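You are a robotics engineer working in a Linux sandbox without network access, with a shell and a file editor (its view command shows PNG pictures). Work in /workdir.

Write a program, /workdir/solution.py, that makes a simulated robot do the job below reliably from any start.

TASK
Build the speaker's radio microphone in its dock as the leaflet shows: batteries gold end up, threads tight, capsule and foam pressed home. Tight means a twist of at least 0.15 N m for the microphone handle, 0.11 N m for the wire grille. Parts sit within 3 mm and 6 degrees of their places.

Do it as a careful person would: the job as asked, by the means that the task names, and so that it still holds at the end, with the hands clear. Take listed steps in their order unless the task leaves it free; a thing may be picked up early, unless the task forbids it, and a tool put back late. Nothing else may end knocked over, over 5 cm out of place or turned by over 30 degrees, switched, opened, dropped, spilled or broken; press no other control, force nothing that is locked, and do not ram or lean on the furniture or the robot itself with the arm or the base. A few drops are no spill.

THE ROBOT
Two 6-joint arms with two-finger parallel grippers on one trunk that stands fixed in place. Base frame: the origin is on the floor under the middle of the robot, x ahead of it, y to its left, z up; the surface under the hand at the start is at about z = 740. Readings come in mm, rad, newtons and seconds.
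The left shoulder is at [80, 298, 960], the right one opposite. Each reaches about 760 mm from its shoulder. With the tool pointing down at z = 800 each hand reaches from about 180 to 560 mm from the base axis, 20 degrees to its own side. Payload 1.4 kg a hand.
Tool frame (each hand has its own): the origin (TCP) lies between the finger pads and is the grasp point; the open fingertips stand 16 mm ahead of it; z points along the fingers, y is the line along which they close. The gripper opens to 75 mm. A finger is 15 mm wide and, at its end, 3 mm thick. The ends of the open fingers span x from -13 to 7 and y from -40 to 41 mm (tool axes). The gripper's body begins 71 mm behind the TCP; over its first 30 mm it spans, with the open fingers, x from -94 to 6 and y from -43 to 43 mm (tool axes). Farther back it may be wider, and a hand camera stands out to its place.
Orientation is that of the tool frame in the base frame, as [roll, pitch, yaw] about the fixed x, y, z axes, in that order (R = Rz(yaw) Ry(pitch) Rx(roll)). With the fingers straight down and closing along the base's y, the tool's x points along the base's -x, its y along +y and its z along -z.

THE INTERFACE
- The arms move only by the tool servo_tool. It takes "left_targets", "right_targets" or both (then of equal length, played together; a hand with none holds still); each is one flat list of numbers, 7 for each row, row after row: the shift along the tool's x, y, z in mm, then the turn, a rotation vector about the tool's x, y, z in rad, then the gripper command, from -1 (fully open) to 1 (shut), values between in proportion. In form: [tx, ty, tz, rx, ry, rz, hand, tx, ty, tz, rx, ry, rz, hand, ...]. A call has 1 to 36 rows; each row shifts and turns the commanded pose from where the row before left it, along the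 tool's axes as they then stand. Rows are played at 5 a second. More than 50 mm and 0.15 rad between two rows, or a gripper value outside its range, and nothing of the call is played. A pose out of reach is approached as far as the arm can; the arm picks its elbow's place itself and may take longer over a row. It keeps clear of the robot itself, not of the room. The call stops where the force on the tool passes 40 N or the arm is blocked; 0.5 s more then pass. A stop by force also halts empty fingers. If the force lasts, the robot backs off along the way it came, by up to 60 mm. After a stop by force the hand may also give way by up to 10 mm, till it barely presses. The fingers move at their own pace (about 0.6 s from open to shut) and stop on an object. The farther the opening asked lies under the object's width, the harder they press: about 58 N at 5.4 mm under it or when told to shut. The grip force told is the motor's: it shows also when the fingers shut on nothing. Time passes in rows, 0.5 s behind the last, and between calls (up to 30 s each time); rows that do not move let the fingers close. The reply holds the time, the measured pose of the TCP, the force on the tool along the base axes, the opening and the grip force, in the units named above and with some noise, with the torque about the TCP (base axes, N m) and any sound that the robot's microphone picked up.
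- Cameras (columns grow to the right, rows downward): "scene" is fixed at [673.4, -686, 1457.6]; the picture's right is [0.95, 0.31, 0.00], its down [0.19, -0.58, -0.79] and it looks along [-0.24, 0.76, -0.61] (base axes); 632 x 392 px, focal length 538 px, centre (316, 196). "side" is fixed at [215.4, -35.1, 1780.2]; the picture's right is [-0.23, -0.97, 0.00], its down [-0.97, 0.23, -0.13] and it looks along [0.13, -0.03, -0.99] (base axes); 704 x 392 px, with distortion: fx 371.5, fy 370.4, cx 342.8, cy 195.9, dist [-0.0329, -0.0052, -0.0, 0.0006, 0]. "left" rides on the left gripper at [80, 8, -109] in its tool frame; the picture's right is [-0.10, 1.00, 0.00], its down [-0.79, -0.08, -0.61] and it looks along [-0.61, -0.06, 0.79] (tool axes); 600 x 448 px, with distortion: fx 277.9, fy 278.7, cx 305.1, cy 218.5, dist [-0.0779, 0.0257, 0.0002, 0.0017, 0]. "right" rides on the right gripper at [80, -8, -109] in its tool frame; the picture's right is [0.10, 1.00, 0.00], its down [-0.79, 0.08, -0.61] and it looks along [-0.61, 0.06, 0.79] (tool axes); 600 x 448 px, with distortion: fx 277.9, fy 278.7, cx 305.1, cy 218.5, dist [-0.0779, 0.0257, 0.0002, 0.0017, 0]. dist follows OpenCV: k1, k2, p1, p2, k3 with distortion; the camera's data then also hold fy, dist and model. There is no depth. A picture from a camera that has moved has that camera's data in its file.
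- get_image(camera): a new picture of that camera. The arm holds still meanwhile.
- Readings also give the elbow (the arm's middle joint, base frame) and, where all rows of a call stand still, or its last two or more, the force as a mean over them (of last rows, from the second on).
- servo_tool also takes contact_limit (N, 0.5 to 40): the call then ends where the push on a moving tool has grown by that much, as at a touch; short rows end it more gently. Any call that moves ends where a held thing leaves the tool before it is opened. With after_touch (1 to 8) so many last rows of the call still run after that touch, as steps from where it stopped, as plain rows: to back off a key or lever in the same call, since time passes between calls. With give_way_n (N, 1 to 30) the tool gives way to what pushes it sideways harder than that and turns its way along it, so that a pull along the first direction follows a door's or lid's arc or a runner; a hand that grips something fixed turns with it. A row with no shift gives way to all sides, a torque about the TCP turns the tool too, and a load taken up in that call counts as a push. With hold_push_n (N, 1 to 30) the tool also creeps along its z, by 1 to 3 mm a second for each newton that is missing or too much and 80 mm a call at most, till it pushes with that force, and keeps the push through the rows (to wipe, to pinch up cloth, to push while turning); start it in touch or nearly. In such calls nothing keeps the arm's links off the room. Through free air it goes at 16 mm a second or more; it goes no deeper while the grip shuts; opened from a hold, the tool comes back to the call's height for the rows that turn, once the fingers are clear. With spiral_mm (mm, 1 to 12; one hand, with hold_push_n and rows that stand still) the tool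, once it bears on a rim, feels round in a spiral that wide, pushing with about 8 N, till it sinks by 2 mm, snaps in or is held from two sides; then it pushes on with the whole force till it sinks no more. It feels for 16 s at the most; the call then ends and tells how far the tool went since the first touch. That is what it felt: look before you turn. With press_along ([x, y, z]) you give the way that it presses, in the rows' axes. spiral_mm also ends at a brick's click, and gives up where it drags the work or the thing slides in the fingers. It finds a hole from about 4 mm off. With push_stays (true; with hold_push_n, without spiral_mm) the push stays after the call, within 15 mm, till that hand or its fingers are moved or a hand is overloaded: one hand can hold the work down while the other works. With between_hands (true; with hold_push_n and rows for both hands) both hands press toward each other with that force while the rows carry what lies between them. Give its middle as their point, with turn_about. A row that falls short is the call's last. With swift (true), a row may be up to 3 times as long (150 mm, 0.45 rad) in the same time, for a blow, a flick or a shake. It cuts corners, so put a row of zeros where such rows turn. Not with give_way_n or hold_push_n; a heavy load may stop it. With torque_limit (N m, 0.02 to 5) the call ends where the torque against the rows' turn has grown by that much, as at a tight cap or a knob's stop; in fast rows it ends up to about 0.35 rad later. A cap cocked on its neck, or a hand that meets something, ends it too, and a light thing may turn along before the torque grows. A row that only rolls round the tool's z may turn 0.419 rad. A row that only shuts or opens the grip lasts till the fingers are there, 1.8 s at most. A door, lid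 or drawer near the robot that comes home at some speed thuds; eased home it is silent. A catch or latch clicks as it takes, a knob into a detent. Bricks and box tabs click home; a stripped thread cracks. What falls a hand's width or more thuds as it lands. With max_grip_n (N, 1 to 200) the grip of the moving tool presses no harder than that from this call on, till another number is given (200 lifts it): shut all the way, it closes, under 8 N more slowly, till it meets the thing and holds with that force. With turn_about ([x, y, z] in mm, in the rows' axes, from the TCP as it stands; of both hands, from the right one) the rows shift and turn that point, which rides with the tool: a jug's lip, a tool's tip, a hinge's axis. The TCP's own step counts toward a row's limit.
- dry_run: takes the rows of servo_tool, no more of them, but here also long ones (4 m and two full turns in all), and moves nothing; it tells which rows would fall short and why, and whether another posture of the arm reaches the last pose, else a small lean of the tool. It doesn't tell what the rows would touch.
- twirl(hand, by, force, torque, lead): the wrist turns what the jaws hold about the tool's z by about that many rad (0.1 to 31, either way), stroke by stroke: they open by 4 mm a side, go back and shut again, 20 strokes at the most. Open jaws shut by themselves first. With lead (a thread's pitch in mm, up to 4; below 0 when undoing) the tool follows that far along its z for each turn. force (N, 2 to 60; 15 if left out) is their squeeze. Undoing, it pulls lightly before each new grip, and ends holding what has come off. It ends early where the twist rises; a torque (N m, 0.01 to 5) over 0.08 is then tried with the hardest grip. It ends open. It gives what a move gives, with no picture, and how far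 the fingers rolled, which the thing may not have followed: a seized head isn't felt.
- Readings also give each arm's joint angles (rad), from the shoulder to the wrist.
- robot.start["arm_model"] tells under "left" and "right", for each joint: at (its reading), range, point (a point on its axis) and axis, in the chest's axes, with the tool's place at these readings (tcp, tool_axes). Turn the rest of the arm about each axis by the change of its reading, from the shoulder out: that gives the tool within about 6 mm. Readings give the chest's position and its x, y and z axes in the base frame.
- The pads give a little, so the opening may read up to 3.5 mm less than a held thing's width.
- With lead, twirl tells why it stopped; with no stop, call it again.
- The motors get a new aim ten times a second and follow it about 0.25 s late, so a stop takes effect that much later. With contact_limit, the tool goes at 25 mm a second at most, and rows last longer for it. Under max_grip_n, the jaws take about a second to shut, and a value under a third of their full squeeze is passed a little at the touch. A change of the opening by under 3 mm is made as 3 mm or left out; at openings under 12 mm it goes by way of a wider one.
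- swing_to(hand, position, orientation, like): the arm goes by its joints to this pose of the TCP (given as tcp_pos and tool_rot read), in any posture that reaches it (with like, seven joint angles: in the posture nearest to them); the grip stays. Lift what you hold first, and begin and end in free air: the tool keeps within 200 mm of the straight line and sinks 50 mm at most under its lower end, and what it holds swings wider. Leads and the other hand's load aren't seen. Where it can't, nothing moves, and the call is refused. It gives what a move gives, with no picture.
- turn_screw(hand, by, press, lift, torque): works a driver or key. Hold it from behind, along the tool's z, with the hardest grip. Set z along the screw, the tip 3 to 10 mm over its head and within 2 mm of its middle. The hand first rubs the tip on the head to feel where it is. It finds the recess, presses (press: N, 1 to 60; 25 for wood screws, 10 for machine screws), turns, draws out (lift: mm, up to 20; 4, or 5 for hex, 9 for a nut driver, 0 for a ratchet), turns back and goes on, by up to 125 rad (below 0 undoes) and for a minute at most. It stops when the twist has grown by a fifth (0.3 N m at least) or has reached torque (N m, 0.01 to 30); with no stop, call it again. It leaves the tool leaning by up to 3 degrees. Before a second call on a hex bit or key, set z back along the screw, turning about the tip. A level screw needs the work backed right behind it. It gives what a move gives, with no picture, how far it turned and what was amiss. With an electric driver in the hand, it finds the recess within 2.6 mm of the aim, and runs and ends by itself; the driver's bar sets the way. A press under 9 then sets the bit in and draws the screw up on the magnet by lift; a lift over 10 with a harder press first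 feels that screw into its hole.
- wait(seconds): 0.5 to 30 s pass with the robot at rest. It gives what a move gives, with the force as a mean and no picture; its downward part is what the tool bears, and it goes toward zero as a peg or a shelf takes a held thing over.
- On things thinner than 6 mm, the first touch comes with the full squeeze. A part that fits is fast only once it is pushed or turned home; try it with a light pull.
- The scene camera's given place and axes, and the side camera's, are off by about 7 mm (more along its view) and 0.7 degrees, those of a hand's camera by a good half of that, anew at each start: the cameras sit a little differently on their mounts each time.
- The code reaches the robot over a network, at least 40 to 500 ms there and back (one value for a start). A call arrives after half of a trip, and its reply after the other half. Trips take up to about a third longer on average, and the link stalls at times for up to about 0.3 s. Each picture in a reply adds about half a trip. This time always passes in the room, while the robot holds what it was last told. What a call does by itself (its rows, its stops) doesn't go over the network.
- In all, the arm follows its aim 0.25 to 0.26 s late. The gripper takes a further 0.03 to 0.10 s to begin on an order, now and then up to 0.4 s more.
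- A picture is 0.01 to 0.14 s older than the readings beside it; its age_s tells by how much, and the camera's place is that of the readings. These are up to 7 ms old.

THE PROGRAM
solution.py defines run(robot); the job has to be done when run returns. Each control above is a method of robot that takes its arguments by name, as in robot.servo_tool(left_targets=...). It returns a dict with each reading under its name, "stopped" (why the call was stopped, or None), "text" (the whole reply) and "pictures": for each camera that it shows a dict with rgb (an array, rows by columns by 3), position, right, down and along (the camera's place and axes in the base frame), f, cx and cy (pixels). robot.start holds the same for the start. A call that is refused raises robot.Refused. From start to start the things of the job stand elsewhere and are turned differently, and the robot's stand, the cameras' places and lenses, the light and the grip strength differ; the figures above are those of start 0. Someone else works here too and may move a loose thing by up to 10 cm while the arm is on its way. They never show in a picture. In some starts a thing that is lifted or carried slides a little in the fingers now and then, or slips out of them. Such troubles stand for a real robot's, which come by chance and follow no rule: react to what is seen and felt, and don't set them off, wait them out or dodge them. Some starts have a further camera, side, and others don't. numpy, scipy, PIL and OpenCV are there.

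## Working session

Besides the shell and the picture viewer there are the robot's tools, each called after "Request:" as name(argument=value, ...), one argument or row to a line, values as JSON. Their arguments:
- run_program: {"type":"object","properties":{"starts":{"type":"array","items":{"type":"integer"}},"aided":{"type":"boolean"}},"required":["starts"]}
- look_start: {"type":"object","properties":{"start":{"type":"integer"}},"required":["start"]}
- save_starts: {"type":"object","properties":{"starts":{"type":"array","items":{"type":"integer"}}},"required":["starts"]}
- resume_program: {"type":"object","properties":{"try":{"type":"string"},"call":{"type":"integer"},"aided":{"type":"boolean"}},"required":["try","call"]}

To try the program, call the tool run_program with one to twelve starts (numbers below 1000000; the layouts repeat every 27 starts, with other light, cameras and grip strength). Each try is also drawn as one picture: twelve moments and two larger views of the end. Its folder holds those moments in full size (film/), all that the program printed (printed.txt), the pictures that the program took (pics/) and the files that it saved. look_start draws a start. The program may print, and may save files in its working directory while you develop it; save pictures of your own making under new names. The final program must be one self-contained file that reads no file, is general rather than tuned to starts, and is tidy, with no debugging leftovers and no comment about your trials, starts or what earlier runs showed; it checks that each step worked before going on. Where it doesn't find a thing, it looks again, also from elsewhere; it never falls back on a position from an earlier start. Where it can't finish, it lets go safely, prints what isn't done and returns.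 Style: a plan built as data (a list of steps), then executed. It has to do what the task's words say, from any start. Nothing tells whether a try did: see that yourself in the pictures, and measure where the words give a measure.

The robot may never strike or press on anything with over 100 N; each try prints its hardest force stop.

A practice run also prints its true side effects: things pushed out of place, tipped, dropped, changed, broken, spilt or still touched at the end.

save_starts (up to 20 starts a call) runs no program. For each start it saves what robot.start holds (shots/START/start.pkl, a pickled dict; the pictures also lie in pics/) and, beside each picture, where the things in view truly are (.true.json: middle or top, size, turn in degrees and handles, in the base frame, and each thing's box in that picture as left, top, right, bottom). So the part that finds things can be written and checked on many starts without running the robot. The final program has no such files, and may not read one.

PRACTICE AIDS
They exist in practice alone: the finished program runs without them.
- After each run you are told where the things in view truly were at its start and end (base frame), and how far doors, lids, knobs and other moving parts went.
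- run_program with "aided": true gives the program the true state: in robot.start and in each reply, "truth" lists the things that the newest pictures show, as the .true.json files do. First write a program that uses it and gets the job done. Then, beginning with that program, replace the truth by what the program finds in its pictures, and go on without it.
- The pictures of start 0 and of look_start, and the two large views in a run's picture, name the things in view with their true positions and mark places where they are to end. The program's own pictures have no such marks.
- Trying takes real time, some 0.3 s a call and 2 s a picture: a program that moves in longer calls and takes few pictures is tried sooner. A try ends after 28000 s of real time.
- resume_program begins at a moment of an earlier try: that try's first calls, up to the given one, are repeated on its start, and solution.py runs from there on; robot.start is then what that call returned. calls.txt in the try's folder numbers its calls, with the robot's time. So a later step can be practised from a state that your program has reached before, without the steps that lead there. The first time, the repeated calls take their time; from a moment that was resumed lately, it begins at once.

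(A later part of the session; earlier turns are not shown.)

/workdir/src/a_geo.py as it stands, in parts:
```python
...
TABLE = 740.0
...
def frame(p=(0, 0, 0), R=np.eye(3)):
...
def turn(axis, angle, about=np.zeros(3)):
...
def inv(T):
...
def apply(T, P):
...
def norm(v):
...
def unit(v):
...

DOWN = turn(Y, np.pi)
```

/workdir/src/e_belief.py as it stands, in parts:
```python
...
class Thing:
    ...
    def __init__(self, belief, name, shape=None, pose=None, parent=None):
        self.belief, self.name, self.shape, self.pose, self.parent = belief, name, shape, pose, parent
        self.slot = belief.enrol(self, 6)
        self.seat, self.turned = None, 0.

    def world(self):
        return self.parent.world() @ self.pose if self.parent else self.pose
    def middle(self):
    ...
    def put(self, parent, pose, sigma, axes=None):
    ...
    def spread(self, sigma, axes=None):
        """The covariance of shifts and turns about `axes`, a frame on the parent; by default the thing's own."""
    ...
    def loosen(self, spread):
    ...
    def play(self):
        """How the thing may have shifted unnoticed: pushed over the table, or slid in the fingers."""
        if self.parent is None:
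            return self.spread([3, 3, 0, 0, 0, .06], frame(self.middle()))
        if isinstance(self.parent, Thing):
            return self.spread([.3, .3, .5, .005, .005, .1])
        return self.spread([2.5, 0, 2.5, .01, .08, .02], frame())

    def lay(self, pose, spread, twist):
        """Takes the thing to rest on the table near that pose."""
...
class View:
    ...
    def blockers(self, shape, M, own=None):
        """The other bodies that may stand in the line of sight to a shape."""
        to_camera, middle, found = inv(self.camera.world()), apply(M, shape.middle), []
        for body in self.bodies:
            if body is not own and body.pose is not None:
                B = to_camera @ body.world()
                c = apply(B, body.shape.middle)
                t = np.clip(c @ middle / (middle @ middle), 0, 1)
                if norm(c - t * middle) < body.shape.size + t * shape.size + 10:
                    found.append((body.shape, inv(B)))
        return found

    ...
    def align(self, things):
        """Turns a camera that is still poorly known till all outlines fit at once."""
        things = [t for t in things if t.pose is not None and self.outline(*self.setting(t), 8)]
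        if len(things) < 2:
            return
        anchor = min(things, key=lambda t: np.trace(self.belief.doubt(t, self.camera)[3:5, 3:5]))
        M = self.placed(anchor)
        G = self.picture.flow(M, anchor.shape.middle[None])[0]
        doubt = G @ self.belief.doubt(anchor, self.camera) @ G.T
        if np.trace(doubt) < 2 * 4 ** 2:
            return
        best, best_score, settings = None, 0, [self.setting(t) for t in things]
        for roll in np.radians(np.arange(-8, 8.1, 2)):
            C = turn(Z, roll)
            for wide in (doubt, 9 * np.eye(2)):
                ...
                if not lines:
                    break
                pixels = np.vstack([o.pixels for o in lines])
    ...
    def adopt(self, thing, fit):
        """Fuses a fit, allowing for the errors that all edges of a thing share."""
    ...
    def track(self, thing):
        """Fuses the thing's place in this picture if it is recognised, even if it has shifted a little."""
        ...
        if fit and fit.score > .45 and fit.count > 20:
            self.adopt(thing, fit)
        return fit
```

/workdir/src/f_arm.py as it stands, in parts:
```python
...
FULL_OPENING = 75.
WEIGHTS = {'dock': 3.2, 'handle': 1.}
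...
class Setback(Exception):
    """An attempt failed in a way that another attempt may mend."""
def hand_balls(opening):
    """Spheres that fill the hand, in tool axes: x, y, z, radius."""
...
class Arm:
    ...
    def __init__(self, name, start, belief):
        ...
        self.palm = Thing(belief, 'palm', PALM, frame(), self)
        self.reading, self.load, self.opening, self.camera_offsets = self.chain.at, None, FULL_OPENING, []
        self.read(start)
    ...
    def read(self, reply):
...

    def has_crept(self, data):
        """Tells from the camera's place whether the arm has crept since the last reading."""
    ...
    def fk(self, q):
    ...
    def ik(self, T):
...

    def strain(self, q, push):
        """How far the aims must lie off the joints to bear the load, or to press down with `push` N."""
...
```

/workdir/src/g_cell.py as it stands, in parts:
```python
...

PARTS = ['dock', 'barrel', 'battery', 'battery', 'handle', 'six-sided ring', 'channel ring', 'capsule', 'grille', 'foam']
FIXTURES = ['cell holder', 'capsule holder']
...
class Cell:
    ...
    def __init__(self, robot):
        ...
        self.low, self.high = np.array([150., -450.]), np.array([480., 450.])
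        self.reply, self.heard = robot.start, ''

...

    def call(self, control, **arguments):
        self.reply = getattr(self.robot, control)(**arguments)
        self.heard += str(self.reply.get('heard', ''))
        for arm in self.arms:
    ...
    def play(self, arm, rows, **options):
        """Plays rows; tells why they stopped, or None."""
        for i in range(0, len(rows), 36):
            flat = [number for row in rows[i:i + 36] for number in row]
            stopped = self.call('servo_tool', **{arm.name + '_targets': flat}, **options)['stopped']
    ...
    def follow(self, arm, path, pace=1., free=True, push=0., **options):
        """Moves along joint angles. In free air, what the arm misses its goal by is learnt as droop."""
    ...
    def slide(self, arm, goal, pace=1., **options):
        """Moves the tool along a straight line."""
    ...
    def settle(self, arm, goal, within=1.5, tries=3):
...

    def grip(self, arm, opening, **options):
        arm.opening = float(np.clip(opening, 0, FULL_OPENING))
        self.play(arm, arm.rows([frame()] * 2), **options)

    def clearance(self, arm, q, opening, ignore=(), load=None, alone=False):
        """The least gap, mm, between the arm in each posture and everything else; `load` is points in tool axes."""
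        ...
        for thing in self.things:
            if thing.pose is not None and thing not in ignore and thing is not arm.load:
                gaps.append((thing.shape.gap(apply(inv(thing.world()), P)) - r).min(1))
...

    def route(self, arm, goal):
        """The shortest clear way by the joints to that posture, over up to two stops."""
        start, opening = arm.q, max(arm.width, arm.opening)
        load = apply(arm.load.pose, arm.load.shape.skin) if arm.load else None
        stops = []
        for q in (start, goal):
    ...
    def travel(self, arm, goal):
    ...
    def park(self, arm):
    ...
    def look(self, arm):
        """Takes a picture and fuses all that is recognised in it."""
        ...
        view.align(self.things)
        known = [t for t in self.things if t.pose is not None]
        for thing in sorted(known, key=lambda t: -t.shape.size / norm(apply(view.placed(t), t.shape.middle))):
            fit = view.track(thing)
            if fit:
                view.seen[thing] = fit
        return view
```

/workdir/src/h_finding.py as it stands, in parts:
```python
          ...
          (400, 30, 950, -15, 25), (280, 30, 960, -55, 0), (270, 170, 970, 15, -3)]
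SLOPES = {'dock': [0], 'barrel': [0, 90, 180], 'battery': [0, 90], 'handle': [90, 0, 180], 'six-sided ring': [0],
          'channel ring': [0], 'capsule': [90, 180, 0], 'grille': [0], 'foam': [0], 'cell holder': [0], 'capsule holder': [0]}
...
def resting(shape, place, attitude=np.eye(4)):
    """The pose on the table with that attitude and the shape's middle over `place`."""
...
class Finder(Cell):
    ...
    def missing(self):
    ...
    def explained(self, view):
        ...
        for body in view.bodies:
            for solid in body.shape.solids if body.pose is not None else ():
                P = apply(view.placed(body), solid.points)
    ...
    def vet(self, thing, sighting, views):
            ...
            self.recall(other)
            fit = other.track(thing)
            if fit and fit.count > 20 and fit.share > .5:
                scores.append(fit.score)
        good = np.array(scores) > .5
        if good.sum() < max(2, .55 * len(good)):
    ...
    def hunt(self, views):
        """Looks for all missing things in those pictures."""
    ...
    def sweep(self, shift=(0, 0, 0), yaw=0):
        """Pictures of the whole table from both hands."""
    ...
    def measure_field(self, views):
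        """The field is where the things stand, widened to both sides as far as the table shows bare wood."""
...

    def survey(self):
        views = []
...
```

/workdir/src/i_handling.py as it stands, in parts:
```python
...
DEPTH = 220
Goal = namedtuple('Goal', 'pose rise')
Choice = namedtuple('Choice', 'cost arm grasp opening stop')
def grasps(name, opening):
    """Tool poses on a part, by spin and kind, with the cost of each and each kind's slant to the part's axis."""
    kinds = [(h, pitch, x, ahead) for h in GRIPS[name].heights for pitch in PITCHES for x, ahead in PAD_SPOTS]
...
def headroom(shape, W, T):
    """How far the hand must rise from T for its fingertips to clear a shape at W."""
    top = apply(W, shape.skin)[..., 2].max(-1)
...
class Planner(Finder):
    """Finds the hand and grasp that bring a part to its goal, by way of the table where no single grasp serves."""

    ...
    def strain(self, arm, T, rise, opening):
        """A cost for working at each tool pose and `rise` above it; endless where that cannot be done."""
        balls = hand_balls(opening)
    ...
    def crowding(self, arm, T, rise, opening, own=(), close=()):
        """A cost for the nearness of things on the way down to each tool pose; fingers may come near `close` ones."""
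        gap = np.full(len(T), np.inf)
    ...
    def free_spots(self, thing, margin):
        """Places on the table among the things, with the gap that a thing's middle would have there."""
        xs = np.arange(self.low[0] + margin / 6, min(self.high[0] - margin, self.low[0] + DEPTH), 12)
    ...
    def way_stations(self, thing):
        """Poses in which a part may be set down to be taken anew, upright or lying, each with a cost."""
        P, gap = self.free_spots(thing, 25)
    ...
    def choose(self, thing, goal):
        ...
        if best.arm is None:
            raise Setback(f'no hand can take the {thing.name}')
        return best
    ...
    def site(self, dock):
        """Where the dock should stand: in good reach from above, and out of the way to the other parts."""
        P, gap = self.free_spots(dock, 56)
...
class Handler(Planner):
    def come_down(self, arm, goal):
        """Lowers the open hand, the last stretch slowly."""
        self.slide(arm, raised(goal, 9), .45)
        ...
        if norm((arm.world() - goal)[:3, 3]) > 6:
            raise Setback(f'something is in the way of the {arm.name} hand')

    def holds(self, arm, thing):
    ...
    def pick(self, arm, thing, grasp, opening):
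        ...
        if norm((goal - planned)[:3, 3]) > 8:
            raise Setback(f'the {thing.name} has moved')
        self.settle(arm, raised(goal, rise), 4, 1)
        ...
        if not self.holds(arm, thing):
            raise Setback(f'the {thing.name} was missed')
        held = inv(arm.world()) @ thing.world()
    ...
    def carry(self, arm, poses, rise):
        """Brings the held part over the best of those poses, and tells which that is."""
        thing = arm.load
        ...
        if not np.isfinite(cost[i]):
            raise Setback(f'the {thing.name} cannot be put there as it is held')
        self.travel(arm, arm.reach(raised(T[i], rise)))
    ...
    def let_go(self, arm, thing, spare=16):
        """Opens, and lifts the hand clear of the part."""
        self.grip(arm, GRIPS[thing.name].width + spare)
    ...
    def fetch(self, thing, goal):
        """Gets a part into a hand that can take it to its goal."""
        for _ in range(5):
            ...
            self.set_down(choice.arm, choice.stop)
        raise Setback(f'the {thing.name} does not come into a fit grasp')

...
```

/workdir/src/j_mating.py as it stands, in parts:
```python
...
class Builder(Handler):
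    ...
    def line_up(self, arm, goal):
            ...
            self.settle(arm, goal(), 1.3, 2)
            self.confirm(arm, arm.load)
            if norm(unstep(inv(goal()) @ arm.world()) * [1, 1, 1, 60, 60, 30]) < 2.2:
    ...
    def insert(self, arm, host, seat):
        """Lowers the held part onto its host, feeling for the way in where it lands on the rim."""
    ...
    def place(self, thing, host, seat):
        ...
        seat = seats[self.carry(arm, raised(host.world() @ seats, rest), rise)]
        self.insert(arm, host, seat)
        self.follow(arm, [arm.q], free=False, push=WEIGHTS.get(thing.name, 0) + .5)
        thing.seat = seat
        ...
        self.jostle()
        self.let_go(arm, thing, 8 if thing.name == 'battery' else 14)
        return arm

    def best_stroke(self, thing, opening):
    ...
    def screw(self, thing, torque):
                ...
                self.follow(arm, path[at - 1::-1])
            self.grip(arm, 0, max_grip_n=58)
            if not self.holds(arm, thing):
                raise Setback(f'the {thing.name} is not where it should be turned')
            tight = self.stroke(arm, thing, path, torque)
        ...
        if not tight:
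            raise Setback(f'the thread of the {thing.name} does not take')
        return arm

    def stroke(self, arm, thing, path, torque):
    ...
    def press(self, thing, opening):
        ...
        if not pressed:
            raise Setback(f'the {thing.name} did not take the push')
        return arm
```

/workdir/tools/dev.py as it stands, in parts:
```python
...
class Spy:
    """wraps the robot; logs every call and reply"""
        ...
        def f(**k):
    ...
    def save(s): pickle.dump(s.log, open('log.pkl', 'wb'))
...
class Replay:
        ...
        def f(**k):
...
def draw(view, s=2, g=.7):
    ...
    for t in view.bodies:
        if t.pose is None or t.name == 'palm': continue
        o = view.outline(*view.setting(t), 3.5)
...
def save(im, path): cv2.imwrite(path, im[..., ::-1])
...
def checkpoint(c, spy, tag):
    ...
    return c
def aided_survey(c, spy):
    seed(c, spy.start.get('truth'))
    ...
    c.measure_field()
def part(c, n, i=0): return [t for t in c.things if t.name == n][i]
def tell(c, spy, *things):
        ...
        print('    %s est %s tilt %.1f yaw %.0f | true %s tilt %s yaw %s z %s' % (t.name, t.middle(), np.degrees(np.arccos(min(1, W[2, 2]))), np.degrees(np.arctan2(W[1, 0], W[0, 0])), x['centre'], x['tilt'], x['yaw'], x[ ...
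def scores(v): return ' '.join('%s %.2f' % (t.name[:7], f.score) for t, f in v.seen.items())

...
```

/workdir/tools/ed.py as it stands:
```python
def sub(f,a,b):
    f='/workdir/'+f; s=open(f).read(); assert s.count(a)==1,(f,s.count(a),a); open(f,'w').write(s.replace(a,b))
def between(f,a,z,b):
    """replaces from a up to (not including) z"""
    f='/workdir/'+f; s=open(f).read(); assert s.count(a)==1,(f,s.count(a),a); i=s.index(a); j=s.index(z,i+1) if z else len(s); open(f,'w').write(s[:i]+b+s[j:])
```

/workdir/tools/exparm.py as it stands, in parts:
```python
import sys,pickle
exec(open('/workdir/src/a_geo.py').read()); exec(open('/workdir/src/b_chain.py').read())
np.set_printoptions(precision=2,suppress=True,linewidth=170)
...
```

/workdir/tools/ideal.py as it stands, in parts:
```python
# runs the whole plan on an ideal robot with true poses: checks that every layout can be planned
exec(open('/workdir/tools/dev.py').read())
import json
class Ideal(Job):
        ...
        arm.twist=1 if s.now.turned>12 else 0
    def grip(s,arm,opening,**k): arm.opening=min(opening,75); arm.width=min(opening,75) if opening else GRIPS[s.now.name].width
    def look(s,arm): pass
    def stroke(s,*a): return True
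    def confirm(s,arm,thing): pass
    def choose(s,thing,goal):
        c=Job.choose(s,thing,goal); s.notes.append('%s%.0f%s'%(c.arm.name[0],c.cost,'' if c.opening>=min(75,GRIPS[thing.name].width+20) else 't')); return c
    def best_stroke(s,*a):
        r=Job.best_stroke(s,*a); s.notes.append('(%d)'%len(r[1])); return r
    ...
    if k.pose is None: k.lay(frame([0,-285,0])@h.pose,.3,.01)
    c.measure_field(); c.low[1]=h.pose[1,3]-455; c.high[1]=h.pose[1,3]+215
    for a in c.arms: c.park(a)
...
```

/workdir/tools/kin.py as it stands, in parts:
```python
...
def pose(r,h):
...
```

```bash
cd /workdir; cp -r src src_ctx4; cat > /tmp/e1.py <<'EOF'
exec(open('/workdir/tools/ed.py').read())
import re
# ---- known property
sub('src/e_belief.py', """        self.seat, self.turned = None, 0.

""", """        self.seat, self.turned, self.done = None, 0., False

    @property
    def stacked(self):
        return isinstance(self.parent, Thing)

    @property
    def known(self):
        return self.pose is not None and (not self.stacked or self.parent.known)

""")
sub('src/e_belief.py', "if isinstance(self.parent, Thing):\n            return self.spread([.3", "if self.stacked:\n            return self.spread([.3")
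sub('src/e_belief.py', "if body is not own and body.pose is not None:", "if body is not own and body.known:")
sub('src/e_belief.py', "things = [t for t in things if t.pose is not None and", "things = [t for t in things if t.known and")
sub('src/g_cell.py', "if thing.pose is not None and thing not in ignore", "if thing.known and thing not in ignore")
sub('src/g_cell.py', """        known = [t for t in self.things if t.pose is not None]
        for thing in sorted(known, key""", """        for thing in sorted(self.known(), key""")
sub('src/g_cell.py', """    def call(self, control, **arguments):
        self.reply = getattr(self.robot, control)(**arguments)
""", """    def known(self):
        return [t for t in self.things if t.known]

    def stack(self):
        return [t for t in self.known() if t.name == 'dock' or t.stacked]

    def call(self, control, **arguments):
        try:
            self.reply = getattr(self.robot, control)(**arguments)
        except self.robot.Refused as refusal:
            raise Setback(f'a call was refused: {refusal}') from None
""")
sub('src/h_finding.py', "body.shape.solids if body.pose is not None else ()", "body.shape.solids if body.known else ()")
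sub('src/h_finding.py', "for t in self.things if t.pose is not None]\n                if all", "for t in self.known()]\n                if all")
sub('src/h_finding.py', "known = [t for t in self.things if t.pose is not None]\n", "known = self.known()\n")
sub('src/h_finding.py', "'battery': [0, 90]", "'battery': [0, 90, 180]")
EOF
python3 /tmp/e1.py
cat > src/i_planning.py <<'EOF'
# ---------------------------------------------------------------- choosing grasps

Grip = namedtuple('Grip', 'width force heights slant squeeze', defaults=[FULL_OPENING])
GRIPS = {
    'dock': Grip(62, 58, [24], .9),
    'barrel': Grip(36, 45, [56, 42], .7),
    'battery': Grip(13.4, 25, [42, 28], .7),
    'handle': Grip(38, 58, [66, 45], 1.6),
    'six-sided ring': Grip(44, 20, [5], .6, 1.5),
    'channel ring': Grip(39.7, 15, [5], .6),
    'capsule': Grip(22.4, 45, [20], 1.6),
    'grille': Grip(47.4, 40, [27], .6),
    'foam': Grip(58.5, 3, [20], .8),
}
LENGTHS = {'battery': 50, 'capsule': 32}
SPINS = turn(Z, np.arange(24) * np.pi / 12)
PITCHES = np.radians([0, 7, -7, *range(15, 136, 15), *range(-15, -136, -15)])
PAD_SPOTS = [(0, 0), (0, 6), (0, 11), (2, 13), (-2, 13)]
HOP = 7.
Goal = namedtuple('Goal', 'pose rise')
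Grasps = namedtuple('Grasps', 'poses cost slant width opening')
Choice = namedtuple('Choice', 'cost arm grasp width opening direct')


def grasps(name, spare, endwise=False):
    """Tool poses on a part, by spin and kind, with the cost of each and each kind's slant to the part's axis."""
    width = LENGTHS[name] if endwise else GRIPS[name].width
    heights, pitches = ([width / 2], [np.pi]) if endwise else (GRIPS[name].heights, PITCHES)
    h, pitch, x, ahead = np.transpose([(h, p, *spot) for h in heights for p in pitches for spot in PAD_SPOTS])
    attitude = turn(X, np.pi / 2 * np.array([1, -1])) if endwise else turn(Y, pitch) @ DOWN
    if endwise:
        h, pitch, x, ahead, attitude = *np.repeat([h, pitch, x, ahead], 2, 1), np.tile(attitude, (len(h), 1, 1))
    G = frame(h[:, None] * Z) @ attitude @ frame(-np.c_[x, 0 * x, ahead])
    opening = min(width + spare, FULL_OPENING)
    balls = hand_balls(opening + 7 * (name == 'six-sided ring'))
    clear = (SHAPES[name].gap(apply(G, balls[:, :3])) - balls[:, 3]).min(1) > 1
    on_flats = (np.arange(24) % 4 == 2) | (SHAPES[name].folds != 6)
    cost = np.where(on_flats[:, None], ahead / 12 + .1 * (h != h[0]), np.inf)
    return Grasps(SPINS[:, None] @ G[clear], cost[:, clear], np.abs(pitch[clear]), width, opening)


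def raised(T, by):
    return frame(np.asarray(by, float)[..., None] * Z) @ T


def headroom(shape, W, T):
    """How far the hand must rise from T for its fingertips to clear a shape at W."""
    top = apply(W, shape.skin)[..., 2].max(-1)
    return np.maximum(top - apply(T, [[-6, 0, 15], [7, 0, 15]])[..., 2].min(-1) + 14, 40)


class Planner(Finder):
    """Finds the hand and grasp that bring a part to its goal, by way of the table where no single grasp serves."""

    def strain(self, arm, T, rise, opening):
        """A cost for working at each tool pose and `rise` above it; endless where that cannot be done."""
        balls = hand_balls(opening)
        lowest = (T[..., 2, :3] @ balls[:, :3].T - balls[:, 3] * np.where(balls[:, 3] > 4, 1.5, 1)).min(-1)
        fine = (lowest + T[..., 2, 3] > TABLE + .4) & (T[..., 2, 2] < .05)
        T, rise = T[fine], np.broadcast_to(rise, fine.shape)[fine]
        cost = np.full(fine.shape, np.inf)
        if len(T):
            room = np.minimum(arm.room(arm.ik(T)), arm.room(arm.ik(raised(T, rise))))
            cost[fine] = np.where(room > .03, 8 * np.maximum(.15 - room, 0) + 2 * (1 + T[:, 2, 2]), np.inf)
        return cost

    def crowding(self, arm, T, rise, opening, own=(), close=()):
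        """A cost for the nearness of things on the way down to each tool pose; fingers may come near `close` ones."""
        gap = np.full(len(T), np.inf)
        for share in (0, .5, 1):
            q = np.nan_to_num(arm.ik(raised(T, share * np.asarray(rise))))
            gap = np.minimum(gap, self.clearance(arm, q, opening, [*own, *close], alone=True))
        balls = hand_balls(opening)
        for thing in close:
            if thing not in own:
                gaps = thing.shape.gap(apply(inv(thing.world()) @ raised(T, 3), balls[:, :3])) - balls[:, 3]
                gap = np.minimum(gap, (gaps + np.where(balls[:, 3] < 4, 3, -3)).min(1).clip(max=5) * 3 - 6)
        return np.where(gap > 3, np.maximum(14 - gap, 0) / 5, np.inf)

    def workable(self, arm, T, rise, opening, own=(), close=()):
        cost = self.strain(arm, T, rise, opening)
        fine = np.isfinite(cost)
        if fine.any():
            cost[fine] += self.crowding(arm, T[fine], np.broadcast_to(rise, fine.shape)[fine], opening, own, close)
        return cost

    def free_spots(self, thing, margin):
        """Places on the table among the things, with the gap that a thing's middle would have there."""
        xs = np.arange(self.low[0] + margin / 6, min(self.high[0] - margin, self.low[0] + DEPTH), 12)
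        ys = np.arange(self.low[1] + margin, self.high[1] - margin, 12)
        P = np.stack(np.meshgrid(xs, ys, [TABLE + 5]), -1).reshape(-1, 3)
        others = [t for t in self.known() if t is not thing and not t.parent]
        gaps = [norm((P - t.middle())[:, :2]) - t.shape.radius - 45 * (t.name == 'dock')
                if t.pose[2, 2] > .9 and t.name in PARTS else t.shape.gap(apply(inv(t.pose), P)) for t in others]
        return P, np.min(gaps, 0)

    def way_stations(self, thing):
        """Poses in which a part may be set down to be taken anew, upright or lying, each with a cost."""
        P, gap = self.free_spots(thing, 25)
        gap = gap - max(thing.shape.size, 30)
        reach = np.sort([norm((P - arm.base.pose[:3, 3])[:, :2]) for arm in self.arms], 0)
        cost = np.maximum(45 - gap, 0) / 12 + np.maximum(reach[1] - 430, 0) / 120 + np.abs(reach[0] - 380) / 150
        cost[gap < 8] = np.inf
        may_lie = thing.world()[2, 2] < .9 and 90 in SLOPES[thing.name]
        stations = []
        for rank in range(8):
            i = cost.argmin()
            if np.isfinite(cost[i]):
                extra = max(45 - gap[i], 0) / 12
                stations.append((resting(thing.shape, P[i]), extra))
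                if rank < 3 and may_lie:
                    stations += [(resting(thing.shape, P[i], spin @ turn(Y, np.pi / 2)), extra) for spin in SPINS[::3]]
                cost[norm(P - P[i]) < 70] = np.inf
        return stations

    def strains(self, thing, pose, grasp):
        """By arm, spin and kind of grasp, the cost of holding the part at that pose."""
        T = pose @ grasp.poses
        return np.array([self.strain(arm, T, headroom(thing.shape, pose, T), grasp.opening) for arm in self.arms])

    def finishes(self, thing, goal, grasp):
        """Likewise for its goal, where it may be turned about its axis as its seat allows."""
        slant, T = GRIPS[thing.name].slant, goal.pose @ grasp.poses
        rise, fit = np.maximum(headroom(thing.shape, goal.pose, T), goal.rise), grasp.slant <= slant
        cost = np.full((2, *rise.shape), np.inf)
        for a, arm in enumerate(self.arms):
            cost[a][:, fit] = self.workable(arm, T[:, fit], rise[:, fit], grasp.width + 8, [thing], self.stack())
        cost += 4 * (grasp.slant / slant) ** 2
        return np.minimum(cost, np.roll(cost, 12, 1)) if thing.name == 'barrel' else cost.min(1, keepdims=True)

    def detours(self, thing, goal):
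        """The way stations, each with the cost of going on from there to the goal."""
        stations, grasp = self.way_stations(thing), grasps(thing.name, 16)
        onward = end = self.finishes(thing, goal, grasp).min(1, keepdims=True)
        there = [self.strains(thing, pose, grasp).min(1, keepdims=True) + extra for pose, extra in stations]
        for _ in range(2):
            rest = [(cost + grasp.cost.min(0) + onward).min() + HOP for cost in there]
            onward = np.min([end] + [cost + r for cost, r in zip(there, rest)], 0)
        return [(pose, extra + r) for (pose, extra), r in zip(stations, rest) if np.isfinite(r)]

    def cheapest(self, thing, grasp, onward, best, direct):
        """Improves on a choice if one of these grasps, with that cost of going on, can."""
        W, near = thing.world(), self.stack() if thing.parent else ()
        for arm, total in zip(self.arms, self.strains(thing, W, grasp) + grasp.cost + onward):
            order = np.argsort(total, None)
            for first in range(0, len(order), 100):
                i = np.unravel_index(order[first:first + 100], total.shape)
                if total[i][0] < best.cost:
                    T = W @ grasp.poses[i]
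                    cost = total[i] + self.crowding(arm, T, headroom(thing.shape, W, T), grasp.opening, [thing], near)
                    if cost.min() < best.cost:
                        best = Choice(cost.min(), arm, grasp.poses[i][cost.argmin()], grasp.width, grasp.opening, direct)
        return best

    def choose(self, thing, goal=None):
        """The best way to take a part for that goal or, with none, to set it aside; and where it may be set down."""
        kinds = [(grasps(thing.name, 22), 0), (grasps(thing.name, 9), 4)]
        best, stations = Choice(np.inf, None, None, None, None, False), []
        for grasp, penalty in kinds if goal else ():
            if best.cost > penalty + 2:
                best = self.cheapest(thing, grasp, self.finishes(thing, goal, grasp) + penalty, best, True)
        if best.cost > HOP + 2:
            stations = self.detours(thing, goal) if goal else self.way_stations(thing)
            if thing.name in LENGTHS:
                kinds.append((grasps(thing.name, 16, endwise=True), 6))
            for grasp, penalty in kinds if stations else ():
                if best.cost > HOP + penalty + 2:
                    onward = [self.strains(thing, pose, grasp).min(1, keepdims=True) + rest for pose, rest in stations]
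                    best = self.cheapest(thing, grasp, np.min(onward, 0) + penalty, best, False)
        return best, stations

    def hindrance(self, thing, goal):
        """A loose part without which this one could be taken."""
        loose = [t for t in self.known() if t.name in PARTS[1:] and t is not thing and not t.parent]
        for other in sorted(loose, key=lambda t: norm(t.middle() - thing.middle()))[:3]:
            pose, other.pose = other.pose, None
            freed = self.choose(thing, goal)[0].arm
            other.pose = pose
            if freed and self.choose(other)[0].arm:
                return other
        raise Setback(f'no hand can take the {thing.name}')

    def shadow(self, thing, P):
        """What it would cost to fetch a part with the microphone standing at each of those places."""
        grasp, costs = grasps(thing.name, 12), [np.full(len(P), 40)]
        T = thing.world() @ grasp.poses
        for arm in self.arms:
            hop = np.clip((norm((P - arm.base.pose[:3, 3])[:, :2]) - 420) / 100, 0, 1)
            cost = self.strain(arm, T, 40, grasp.opening) + grasp.cost
            fine = np.flatnonzero(np.isfinite(cost))
            fine = fine[::len(fine) // 150 + 1]
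            if len(fine):
                poses, askew = T.reshape(-1, 4, 4)[fine], grasp.slant[fine % T.shape[1]] > GRIPS[thing.name].slant
                cost = cost.ravel()[fine] + self.crowding(arm, poses, 40, grasp.opening, [thing, self.things[0]])
                centres, r = arm.balls(arm.ik(poses), grasp.opening)
                for C, c, regrasp in zip(centres[:, r > 6], cost, askew):
                    width = np.where(C[:, 2] - r[r > 6] < TABLE + 25, 56, 28) + r[r > 6] - 300 * (C[:, 2] > TABLE + 270)
                    gap = (norm(P[:, None, :2] - C[:, :2]) - width).min(1)
                    costs.append(c + np.where(gap > 4, np.maximum(30 - gap, 0) / 10, 30) + HOP * np.maximum(hop, regrasp))
        return np.min(costs, 0)

    def site(self, dock):
        """Where the dock should stand: in good reach from above, and out of the way to the other parts."""
        P, gap = self.free_spots(dock, 56)
        P, gap = np.vstack([P[gap > 64], dock.middle()]), np.r_[gap[gap > 64], 100]
        reach = np.min([norm((P - arm.base.pose[:3, 3])[:, :2]) for arm in self.arms], 0)
        cost = np.maximum(reach - 330, 0) ** 2 / 400 + np.maximum(270 - reach, 0) / 5
        cost += np.maximum(90 - gap, 0) / 10 + np.maximum(290 - P[:, 0], 0) / 8
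        cost[:-1] += HOP
        for thing in self.known():
            if thing.name in PARTS[1:]:
                cost += self.shadow(thing, P)
        return frame([*P[cost.argmin(), :2], TABLE])
EOF
git_=1; rm src/i_handling.py; mv src/j_mating.py src/k_mating.py; mv src/k_job.py src/l_job.py; ls src
```

```text
a_geo.py
b_chain.py
c_shapes.py
d_picture.py
e_belief.py
f_arm.py
g_cell.py
h_finding.py
i_planning.py
k_mating.py
l_job.py
```

```bash
cd /workdir; cat > /tmp/e2.py <<'EOF'
exec(open('/workdir/tools/ed.py').read())
between('src/i_planning.py', "    heights, pitches = ([width / 2]", "    opening = min(width + spare", """    heights, pitches = ([width / 2], [np.pi / 2, -np.pi / 2]) if endwise else (GRIPS[name].heights, PITCHES)
    h, pitch, x, ahead = np.transpose([(h, p, *spot) for h in heights for p in pitches for spot in PAD_SPOTS])
    G = frame(h[:, None] * Z) @ (turn(X, pitch) if endwise else turn(Y, pitch) @ DOWN) @ frame(-np.c_[x, 0 * x, ahead])
""")
sub('src/i_planning.py', "SPINS = turn(Z, np.arange(24) * np.pi / 12)\n", "")
sub('src/i_planning.py', """def raised(T, by):
    return frame(np.asarray(by, float)[..., None] * Z) @ T


""", "")
sub('src/a_geo.py', """DOWN = turn(Y, np.pi)
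""", """def raised(T, by):
    return frame(np.asarray(by, float)[..., None] * Z) @ T


DOWN = turn(Y, np.pi)
SPINS = turn(Z, np.arange(24) * np.pi / 12)
""")
sub('src/f_arm.py', "self.reading, self.load, self.opening, self.camera_offsets = self.chain.at, None, FULL_OPENING, []",
 "self.reading, self.camera_offsets = self.chain.at, []\n        self.load, self.span, self.opening = None, None, FULL_OPENING")
sub('src/f_arm.py', """    def has_crept(self, data):""", """    def holds(self):
        \"\"\"Tells whether the fingers stand about as far apart as what they were shut on is wide.\"\"\"
        return max(self.span - 12, 7) < self.width < self.span + 5

    def has_crept(self, data):""")
sub('src/g_cell.py', """    def grip(self, arm, opening, **options):
        arm.opening = float(np.clip(opening, 0, FULL_OPENING))
""", """    def grip(self, arm, opening, span=None, **options):
        arm.opening, arm.span = float(np.clip(opening, 0, FULL_OPENING)), span
""")
sub('src/g_cell.py', """    def route(self, arm, goal):
        \"\"\"The shortest clear way by the joints to that posture, over up to two stops.\"\"\"
        start, opening = arm.q, max(arm.width, arm.opening)
        load = apply(arm.load.pose, arm.load.shape.skin) if arm.load else None
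""", """    def back_off(self, arm):
        \"\"\"Lifts the hand straight up till it and its load are clear.\"\"\"
        Q = arm.ik(raised(arm.world(), np.arange(0, 130, 10)))
        Q = Q[np.cumprod(arm.room(Q) > -.02) > 0]
        if len(Q) > 1:
            clear = self.clearance(arm, Q, arm.width, load=arm.load_points()) > 15
            self.follow(arm, Q[:max(clear.argmax() if clear.any() else len(Q), 2) + 1], .4, free=False)

    def route(self, arm, goal):
        \"\"\"The shortest clear way by the joints to that posture, over up to two stops.\"\"\"
        start, opening, load = arm.q, max(arm.width, arm.opening), arm.load_points()
""")
sub('src/f_arm.py', """    def strain(self, q, push):""", """    def load_points(self):
        return apply(self.load.pose, self.load.shape.skin) if self.load else None

    def strain(self, q, push):""")
sub('src/k_mating.py', """            self.grip(arm, 0, max_grip_n=58)
            if not self.holds(arm, thing):""", """            self.grip(arm, 0, GRIPS[thing.name].width, max_grip_n=58)
            if not arm.holds():""")
sub('src/k_mating.py', "self.let_go(arm, thing, 8 if thing.name == 'battery' else 14)", "self.let_go(arm, thing, 8 if thing.name == 'battery' else 14)")
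between('src/h_finding.py', "    def survey(self):", None, '''    def survey(self, views=()):
        """Looks the table over, and again from other places as long as a part is missing."""
        views = list(views)
        for shift, yaw in (((0, 0, 0), 0), ((25, 40, -15), 30), ((25, -40, -15), -25)):
            if any(t.name in PARTS for t in self.missing()):
                views += self.sweep(shift, yaw)
                for _ in range(2):
                    self.hunt(views)
        return views

    def inspect(self, place):
        """Pictures of a place from as different sides as the nearer arm can take."""
        arm = min(self.arms, key=lambda arm: norm(place - arm.base.pose[:3, 3]))
        self.park(self.other(arm))
        arm.opening = FULL_OPENING
        T = SPINS[::2, None, None] @ turn(Y, np.radians([0, -20, -40]))[:, None] @ DOWN @ SPINS[::6] @ frame(-140 * Z)
        Q = arm.ik(frame(place) @ T.reshape(-1, 4, 4))
        Q = Q[arm.room(Q) > .05]
        Q = Q[self.clearance(arm, Q, FULL_OPENING) > 25] if len(Q) else Q
        eyes = apply(arm.fk(Q), arm.camera.pose[:3, 3])
        novelty, views = 100 + norm((eyes - place)[:, :2]) / 2, []
        for _ in range(3 * (len(Q) > 0)):
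            i = (novelty - 15 * norm(Q - arm.q)).argmax()
            novelty = np.minimum(novelty, norm(eyes - eyes[i]))
            self.travel(arm, Q[i])
            views.append(self.look(arm))
        return views

    def review(self, place):
        """Looks at a place, forgets the things that are not where they were, and seeks them."""
        views, doubted = self.inspect(place), []
        for thing in self.known():
            scores = [v.seen[thing].score for v in views if v.shows(thing)]
            if scores and np.median(scores) < .45:
                doubted.append((thing, thing.parent, thing.pose))
                thing.pose = None
        for _ in range(2):
            self.hunt(views)
        self.survey(views)
        for thing, parent, pose in doubted:
            if thing.pose is None and (parent or thing.name not in PARTS[1:]):
                thing.put(parent, pose, [1, 1, 1, .02, .02, .1])
            elif parent or thing.name != 'dock' or len(self.stack()) == 1:
                thing.done = False
''')
sub('src/h_finding.py', """            fit = other.track(thing)
            if fit and fit.count > 20 and fit.share > .5:
                scores.append(fit.score)
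""", """            other.track(thing)
            if other.shows(thing):
                scores.append(other.seen[thing].score)
""")
sub('src/e_belief.py', """            self.adopt(thing, fit)
        return fit
""", """            self.adopt(thing, fit)
        self.seen[thing] = fit

    def shows(self, thing, share=.5):
        \"\"\"Tells whether enough of the thing lay in sight to judge it by.\"\"\"
        fit = self.seen.get(thing)
        return bool(fit) and fit.count > 20 and fit.share > share
""")
sub('src/g_cell.py', """            fit = view.track(thing)
            if fit:
                view.seen[thing] = fit
""", """            view.track(thing)
""")
EOF
python3 /tmp/e2.py
cat > src/j_handling.py <<'EOF'
# ---------------------------------------------------------------- picking and placing

class Handler(Planner):
    def refit(self, view, thing):
        """Seeks a held part that has slid or swung in the fingers."""
        pose, tries = thing.pose, []
        for swing in np.radians(np.arange(-60, 61, 12)):
            thing.pose = turn(Y, swing) @ pose
            fit = view.fit(thing, 6 * thing.play())
            tries.append((fit.score * fit.share ** .2 if fit else 0, thing.pose))
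        score, moved = max(tries, key=lambda t: t[0])
        thing.pose = pose
        if score > max(view.seen[thing].score + .1, .5):
            thing.pose = moved
            thing.loosen(6 * thing.play())
            view.track(thing)

    def confirm(self, arm, *things):
        """Takes a picture, and makes sure that those things and the load are where the belief has them."""
        if arm.load and not arm.holds():
            raise Setback(f'the {arm.load.name} has slipped out')
        view = self.look(arm)
        if arm.load and view.shows(arm.load, .15) and view.seen[arm.load].score < .6:
            self.refit(view, arm.load)
        for thing in (arm.load, *things):
            if view.shows(thing, .3) and view.seen[thing].score < .35:
                raise Setback(f'the {thing.name} is not where it should be')
        return view

    def come_down(self, arm, goal):
        """Lowers the open hand, the last stretch slowly."""
        self.slide(arm, raised(goal, 9), .45)
        self.slide(arm, goal, .15)
        self.settle(arm, goal, 2.2, 2)
        if norm((arm.world() - goal)[:3, 3]) > 6:
            raise Setback(f'something is in the way of the {arm.name} hand')

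    def pick(self, thing, choice):
        arm, grip, planned = choice.arm, GRIPS[thing.name], thing.world() @ choice.grasp
        self.park(self.other(arm))
        arm.opening = choice.opening
        rise = headroom(thing.shape, thing.world(), planned)
        self.travel(arm, arm.reach(raised(planned, rise)))
        self.confirm(arm, thing)
        goal = thing.world() @ choice.grasp
        if norm((goal - planned)[:3, 3]) > 12:
            raise Setback(f'the {thing.name} has moved')
        self.settle(arm, raised(goal, rise), 4, 1)
        self.come_down(arm, goal)
        self.grip(arm, choice.width - grip.squeeze, choice.width, max_grip_n=grip.force)
        if not arm.holds():
            raise Setback(f'the {thing.name} was missed')
        held = inv(arm.world()) @ thing.world()
        axis, middle = held[:3, 2], apply(held, thing.shape.middle)
        squared = unit(axis * ([0, 1, 0] if abs(axis[1]) > .7 else [1, 0, 1]))
        thing.put(arm, frame(-middle * Y) @ turn(np.cross(axis, squared), 1., middle) @ held,
                  [1, .3, .8, .01, .025, .03], frame())
        arm.load = thing
        self.slide(arm, raised(goal, rise), .5)
        self.settle(arm, raised(goal, rise), 6, 2)
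        self.confirm(arm)

    def carry(self, arm, poses, rise, cost=0):
        """Brings the held part over the best of those poses, and tells which that is."""
        thing = arm.load
        T = poses @ inv(thing.pose)
        rises = np.maximum(headroom(thing.shape, poses, T), rise)
        cost = cost + self.workable(arm, T, rises, arm.width + 8, [thing], self.stack())
        cost += .3 * np.abs(np.nan_to_num(arm.ik(T)[:, 5]))
        i = cost.argmin()
        if not np.isfinite(cost[i]):
            raise Setback(f'the {thing.name} cannot be put there as it is held')
        self.travel(arm, arm.reach(raised(T[i], rise)))
        return i

    def let_go(self, arm, thing, spare=16):
        """Opens, and lifts the hand clear of the part."""
        self.grip(arm, (arm.span or arm.width - spare) + spare)
        arm.load = None
        self.slide(arm, raised(arm.world(), headroom(thing.shape, thing.world(), arm.world())), .45)

    def set_down(self, arm, stations):
        """Puts the held part on the table at the best of those poses, each given with a cost."""
        thing = arm.load
        poses = np.concatenate([pose @ SPINS for pose, _ in stations])
        pose = poses[self.carry(arm, poses, 40, np.repeat([cost for _, cost in stations], len(SPINS)))]
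        self.confirm(arm)
        goal = pose @ inv(thing.pose)
        self.slide(arm, raised(goal, 8), .45)
        self.settle(arm, raised(goal, 8), 3, 1)
        self.slide(arm, raised(goal, -2.5), .12, free=False)
        self.follow(arm, [arm.q], free=False, push=WEIGHTS.get(thing.name, 0) + .5)
        thing.lay(pose, 3, .06)
        self.let_go(arm, thing)
        self.confirm(arm, thing)

    def fetch(self, thing, goal):
        """Gets a part into a hand that can take it to its goal."""
        for _ in range(5):
            part, (choice, stations) = thing, self.choose(thing, goal)
            if not choice.arm:
                part = self.hindrance(thing, goal)
                choice, stations = self.choose(part)
            self.pick(part, choice)
            if choice.direct:
                return choice.arm
            self.set_down(choice.arm, stations)
        raise Setback(f'the {thing.name} does not come into a fit grasp')

    def free_hand(self, arm):
        """Sets down what the hand still holds, opens it and lifts it clear."""
        thing = arm.load
        if thing and (not arm.holds() or 'left the tool' in str(self.reply.get('stopped'))):
            thing.pose = thing.parent = arm.load = None
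        if arm.span and not arm.load:
            self.grip(arm, arm.width + 14)
        self.back_off(arm)
        if arm.load:
            self.set_down(arm, self.way_stations(thing))
EOF
cat > src/l_job.py <<'EOF'
# ---------------------------------------------------------------- the job

Step = namedtuple('Step', 'part host seat finish amount')
PLAN = [
    Step('dock', None, None, None, None),
    Step('barrel', 'dock', (0, 0, 9.3), None, None),
    Step('battery', 'barrel', (-7.98, 0, 39), None, None),
    Step('battery', 'barrel', (7.98, 0, 39), None, None),
    Step('handle', 'barrel', (0, 0, 65.8), 'screw', .35),
    Step('six-sided ring', 'handle', (0, 0, 78.2), None, None),
    Step('channel ring', 'handle', (0, 0, 87), None, None),
    Step('capsule', 'handle', (0, 0, 96.6), 'press', 4),
    Step('grille', 'handle', (0, 0, 96), 'screw', .3),
    Step('foam', 'grille', (0, 0, 13.5), 'press', 22),
]
TRIES_A_STEP = 7


class Job(Builder):
    def do(self, step, thing):
        self.heard = ''
        if not thing.known:
            raise Setback(f'the {thing.name} is not found')
        if step.host is None:
            site = self.site(thing)
            if norm((site - thing.world())[:2, 3]) > 5:
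                self.set_down(self.fetch(thing, Goal(site, 40)), [(site, 0)])
        elif thing.seat is None or not thing.stacked:
            self.place(thing, self.things[PARTS.index(step.host)], frame(step.seat))
        if step.finish:
            getattr(self, step.finish)(thing, step.amount)
        thing.done = True

    def recover(self, thing):
        """Frees the hands, and looks anew at where the trouble was."""
        arm = self.active
        place = arm.world()[:3, 3]
        for _ in range(3):
            try:
                self.free_hand(arm)
                return self.review(self.trouble_spot(place, thing))
            except Setback as setback:
                print(f'While recovering, {setback}.')

    def trouble_spot(self, hand, thing):
        if thing.known and norm((thing.middle() - hand)[:2]) < 120:
            return thing.middle()
        return np.r_[hand[:2], TABLE + 20]

    def withdraw(self):
        for arm in self.arms:
            try:
                if arm.load or arm.span:
                    self.free_hand(arm)
                self.park(arm)
            except Setback as setback:
                print(f'While withdrawing, {setback}.')

    def execute(self, plan):
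        """Takes the first step that is not done, till all are done or one has failed too often."""
        self.measure_field(self.survey())
        failures = dict.fromkeys(self.things, 0)
        while undone := [(step, thing) for step, thing in zip(plan, self.things) if not thing.done]:
            step, thing = undone[0]
            try:
                self.do(step, thing)
            except Setback as setback:
                print(f'Setback: {setback}.')
                failures[thing] += 1
                if failures[thing] == TRIES_A_STEP:
                    break
                self.recover(thing)
        self.withdraw()
        print('Not done: ' + ', '.join(step.part for step, _ in undone) if undone else 'The microphone is built.')


def run(robot):
    Job(robot).execute(PLAN)
EOF
cat > /tmp/e3.py <<'EOF'
exec(open('/workdir/tools/ed.py').read())
sub('src/g_cell.py', "self.reply, self.heard = robot.start, ''", "self.reply, self.heard, self.active = robot.start, '', self.arms[0]")
sub('src/g_cell.py', '''        """Plays rows; tells why they stopped, or None."""
''', '''        """Plays rows; tells why they stopped, or None."""
        self.active = arm
''')
sub('src/k_mating.py', "self.confirm(arm, arm.load)", "self.confirm(arm, self.things[0])")
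sub('src/k_mating.py', """        self.let_go(arm, thing, 8 if thing.name == 'battery' else 14)
        return arm
""", """        self.let_go(arm, thing, 8 if thing.name == 'battery' else 14)
        self.confirm(arm, thing)
""")
sub('src/k_mating.py', """        self.insert(arm, host, seat)
""", """        self.confirm(arm, self.things[0])
        self.insert(arm, host, seat)
""")
sub('src/k_mating.py', """does not take')
        return arm
""", """does not take')
        self.confirm(arm, thing)
""")
sub('src/k_mating.py', """did not take the push')
        return arm
""", """did not take the push')
        self.confirm(arm, thing)
""")
sub('tools/ideal.py', "def grip(s,arm,opening,**k): arm.opening=min(opening,75); arm.width=min(opening,75) if opening else GRIPS[s.now.name].width", "def grip(s,arm,opening,span=None,**k): arm.opening=np.clip(opening,0,75); arm.span=span; arm.width=span or arm.opening")
sub('tools/ideal.py', "def confirm(s,arm,thing): pass", "def confirm(s,arm,*t): pass")
between('tools/ideal.py', "    def choose(s", "    def best_stroke", """    def pick(s,thing,c):
        s.notes.append('%s%s%.0f%s%s'%('' if thing is s.now else '['+thing.name[:3]+']',c.arm.name[0],c.cost,'' if c.opening>=min(75,c.width+20) else 't','' if c.width==GRIPS[thing.name].width else 'E')); Job.pick(s,thing,c)
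""")
sub('tools/ideal.py', "c.measure_field();", "c.reply=None; rd=[a.read for a in c.arms]\n    for a in c.arms: a.read=lambda r:0\n    c.measure_field([]);")
sub('tools/dev.py', "if t.pose is None or t.name == 'palm'", "if not t.known or t.name == 'palm'")
between('tools/dev.py', "def aided_survey", "def part(", "")
sub('tools/dev.py', "for t, f in v.seen.items())", "for t, f in v.seen.items() if f)")
EOF
python3 /tmp/e3.py; (python3 tools/ideal.py $(seq 0 13) > /tmp/i1.txt 2>&1 &  python3 tools/ideal.py $(seq 14 26) > /tmp/i2.txt 2>&1; wait); cat /tmp/i1.txt /tmp/i2.txt
```

```text
0 [324. 366.] r272 doc:l1 bar:l2 bat:l1 bat:l1 han:l6>(42) six:l3 cha:l7 cap:l5 gri:l1>(42) foa:l2 4s ['capsule holder']
1 [ 403. -336.] r345 doc:r5 bar:r12>r3 bat:r1 bat:r1 han:r3>(41) six:l12>r3 cha:r3 cap:l8 gri:r1>(41) foa:r6 5s ['cell holder']
2 [384. 366.] r331 doc:l1 bar:l1 bat:l1 bat:l1 han:l3>(41) six:r10>l3 cha:l7 cap:l15>l5 gri:l1>(41) foa:r9>l1 5s 
3 [411. 216.] r361 doc:l3 bar:l1 bat:l1 bat:l1 han:l5>(41) six:l3 cha:l7 cap:l5 gri:r9>l1>(41) foa:r8>l1 4s ['cell holder']
4 [331. 366.] r279 doc:l1 bar:l1 bat:l1 bat:l1 han:l4>(42) six:l3 cha:l5 cap:l4 gri:r8>l1>(42) foa:l2 4s 
5 [330. -84.] r346 doc:r1 bar:l1 bat:l4 bat:l1 han:r3>(41) six:l3 cha:r5 cap:l5 gri:r1>(41) foa:r1 4s 
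6 [372. 316.] r313 doc:l1 bar:l1 bat:l10>l1 bat:l1 han:l12>l4>(42) six:r11>l3 cha:r12>l3 cap:l4 gri:l5>(42) foa:l6 7s ['cell holder']
7 [ 391. -286.] r331 doc:r1 bar:r1 bat:r1 bat:r1 han:r5>(41) six:r3 cha:r4 cap:r5 gri:r1>(41) foa:r1 7s 
8 [341.  92.] r350 doc:l1 bar:l1 bat:l1 bat:l1 han:l6>(41) six:l3 cha:r12>l3 cap:r13>l4 gri:l1>(41) foa:l3 6s 
9 [360. -82.] r371 doc:r1 bar:l1 bat:r1 bat:r2 han:l3>(41) six:l4 cha:r3 cap:r10t gri:r1>(41) foa:r1 4s 
10 [425. 305.] r365 doc: bar:l1 bat:l1 bat:l1 han:r6>(41) six:l3 cha:l3 cap:r12>l6 gri:l1>(41) foa:l1 5s ['capsule holder']
11 [ 369. -186.] r330 doc:l3 bar:l4 bat:l4 bat:r1 han:r3>(41) six:l10>r3 cha:r7 cap:r18tE>r4 gri:r1>(41) foa:r3 5s ['capsule holder']
12 [342. -58.] r372 doc: bar:l1 bat:r1 bat:r1 han:l6>(41) six:l4 cha:l3 cap:r6 gri:r1>(41) foa:r1 4s ['capsule holder']
13 [322. 366.] r270 doc:l1 bar:l1 bat:l1 bat:l1 han:r6>(42) six:l3 cha:l4 cap:l7 gri:l2>(42) foa:l6 4s ['cell holder']
14 [310. 416.] r276 doc:l1 bar:l1 bat:l1 bat:l1 han:l6>(41) six:l7 cha:l3 cap:l12>l6 gri:l5>(41) foa:l1 5s ['cell holder']
15 [ 265. -112.] r278 doc:l1 bar:l1 bat:r1 bat:r1 han:l6>(41) six:l4 cha:r3 cap:l9 gri:r1>(41) foa:r1 5s 
16 [ 387. -228.] r335 doc:r1 bar:r1 bat:r2 bat:r1 han:l6>(41) six:r3 cha:r3 cap:l7 gri:r1>(41) foa:r2 4s 
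17 [393. -46.] r419 doc:r1 bar:l1 bat:l1 bat:r1 han:l11>l3>(41) six:r4 cha:r3 cap:r7 gri:r2>(40) foa:r2 6s ['capsule holder']
18 [340. -82.] r355 doc:l1 bar:l1 bat:l1 bat:l1 han:l11>l3>(41) six:l3 cha:r3 cap:r7 gri:r4>(41) foa:r1 6s 
19 [388. 316.] r329 doc:l2 bar:l1 bat:l1 bat:l9>l1 han:l4>(41) six:l3 cha:r10>l3 cap:l4 gri:r9>l1>(41) foa:l1 5s ['capsule holder']
20 [386. 316.] r327 doc:l1 bar:l3 bat:l1 bat:l1 han:l5>(42) six:l4 cha:l4 cap:r8 gri:l5>(42) foa:l2 3s 
21 [327.  54.] r363 doc:l1 bar:l2 bat:l1 bat:l1 han:r5>(41) six:[cap]l2>l12>l3 cha:r3 cap:r5 gri:l1>(41) foa:l1 6s 
22 [ 334. -286.] r275 doc:r1 bar:l8>r1 bat:r1 bat:r1 han:r3>(42) six:l10>r3 cha:r4 cap:r7 gri:r1>(42) foa:r1 5s 
23 [306. -96.] r320 doc:l1 bar:r1 bat:r1 bat:l1 han:l3>(41) six:l3 cha:r3 cap:r4 gri:r1>(41) foa:r1 4s 
24 [238.  -2.] r347 doc: bar:l1 bat:r1 bat:r1 han:r4>(41) six:l3 cha:r4 cap:r11t gri:r2>(41) foa:r1 5s 
25 [ 365. -286.] r306 doc:l5 bar:l12>r4 bat:r1 bat:r1 han:r5>(42) six:l10>r3 cha:r3 cap:r4 gri:r1>(42) foa:r1 5s ['capsule holder']
26 [322. 366.] r271 doc:l1 bar:l1 bat:l2 bat:l1 han:l4>(42) six:l3 cha:l3 cap:l5 gri:l1>(42) foa:l1 3s 
```

```bash
cd /workdir; cat > tools/aided.py <<'EOF'
exec(open('/workdir/tools/dev.py').read())
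import traceback
class Aided(Job):
    def n(s): return len(s.robot.log) - 1 + s.robot.__dict__.get('base', 0)
    def look(s, arm):
        s.view = v = Job.look(s, arm); return v
    def confirm(s, arm, *things):
        s.view = None
        try: return Job.confirm(s, arm, *things)
        finally:
            v = s.view; ts = [t for t in (arm.load, *things) if t]
            print('  [%d] %s w%.1f' % (s.n(), arm.name[0], arm.width), ' '.join('%s:%s' % (t.name[:7], v and v.seen.get(t) and '%.2f/%d/%.1f' % (v.seen[t].score, v.seen[t].count, v.seen[t].share)) for t in ts), end=''); tell(s, s.robot, ts[0]) if ts[0].name in s.robot.T else print()
    def do(s, step, thing):
        v, s.view = getattr(s, 'view', None), None
        checkpoint(s, s.robot, str(s.n())); print('STEP', step.part)
        Job.do(s, step, thing)
    def pick(s, thing, c):
        print('  pick', thing.name, c.arm.name, 'cost %.1f opening %.0f direct %s' % (c.cost, c.opening, c.direct)); Job.pick(s, thing, c)
    def survey(s, views=()):
        v = Job.survey(s, views); print('  [%d] survey: %d views, missing %s' % (s.n(), len(v), [t.name for t in s.missing()])); return v
    def review(s, place):
        print('  [%d] review at' % s.n(), place); Job.review(s, place)
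mic.Aided = Aided; Aided.__module__ = 'mic'
class Tee:
    def __init__(s): s.f = open('out.txt', 'w', buffering=1); s.o = sys.stdout
    def write(s, t):
        s.f.write(t)
        if t.startswith(('Setback', 'While', 'Not done', 'The mic', 'Traceback')): s.o.write(t + '\n')
    def flush(s): pass
def run(robot):
    sys.stdout = Tee()
    spy = Spy(robot); c = Aided(spy); t0 = time.process_time()
    try: c.execute(PLAN)
    except Exception: print('Traceback ' + traceback.format_exc()[-900:])
    finally: spy.save(); print('calls', len(spy.log), 'cpu %.0f' % (time.process_time() - t0))
EOF
echo "exec(open('/workdir/tools/aided.py').read())" > solution.py; ls runs/025_start3; du -sh runs/025_start3
```

```text
calls.txt
cp_0.pkl
cp_1.pkl
cp_2.pkl
cp_3.pkl
cp_4.pkl
cp_survey.pkl
film
film.png
log.pkl
out.txt
pics
printed.txt
solution.py
70M	runs/025_start3
```

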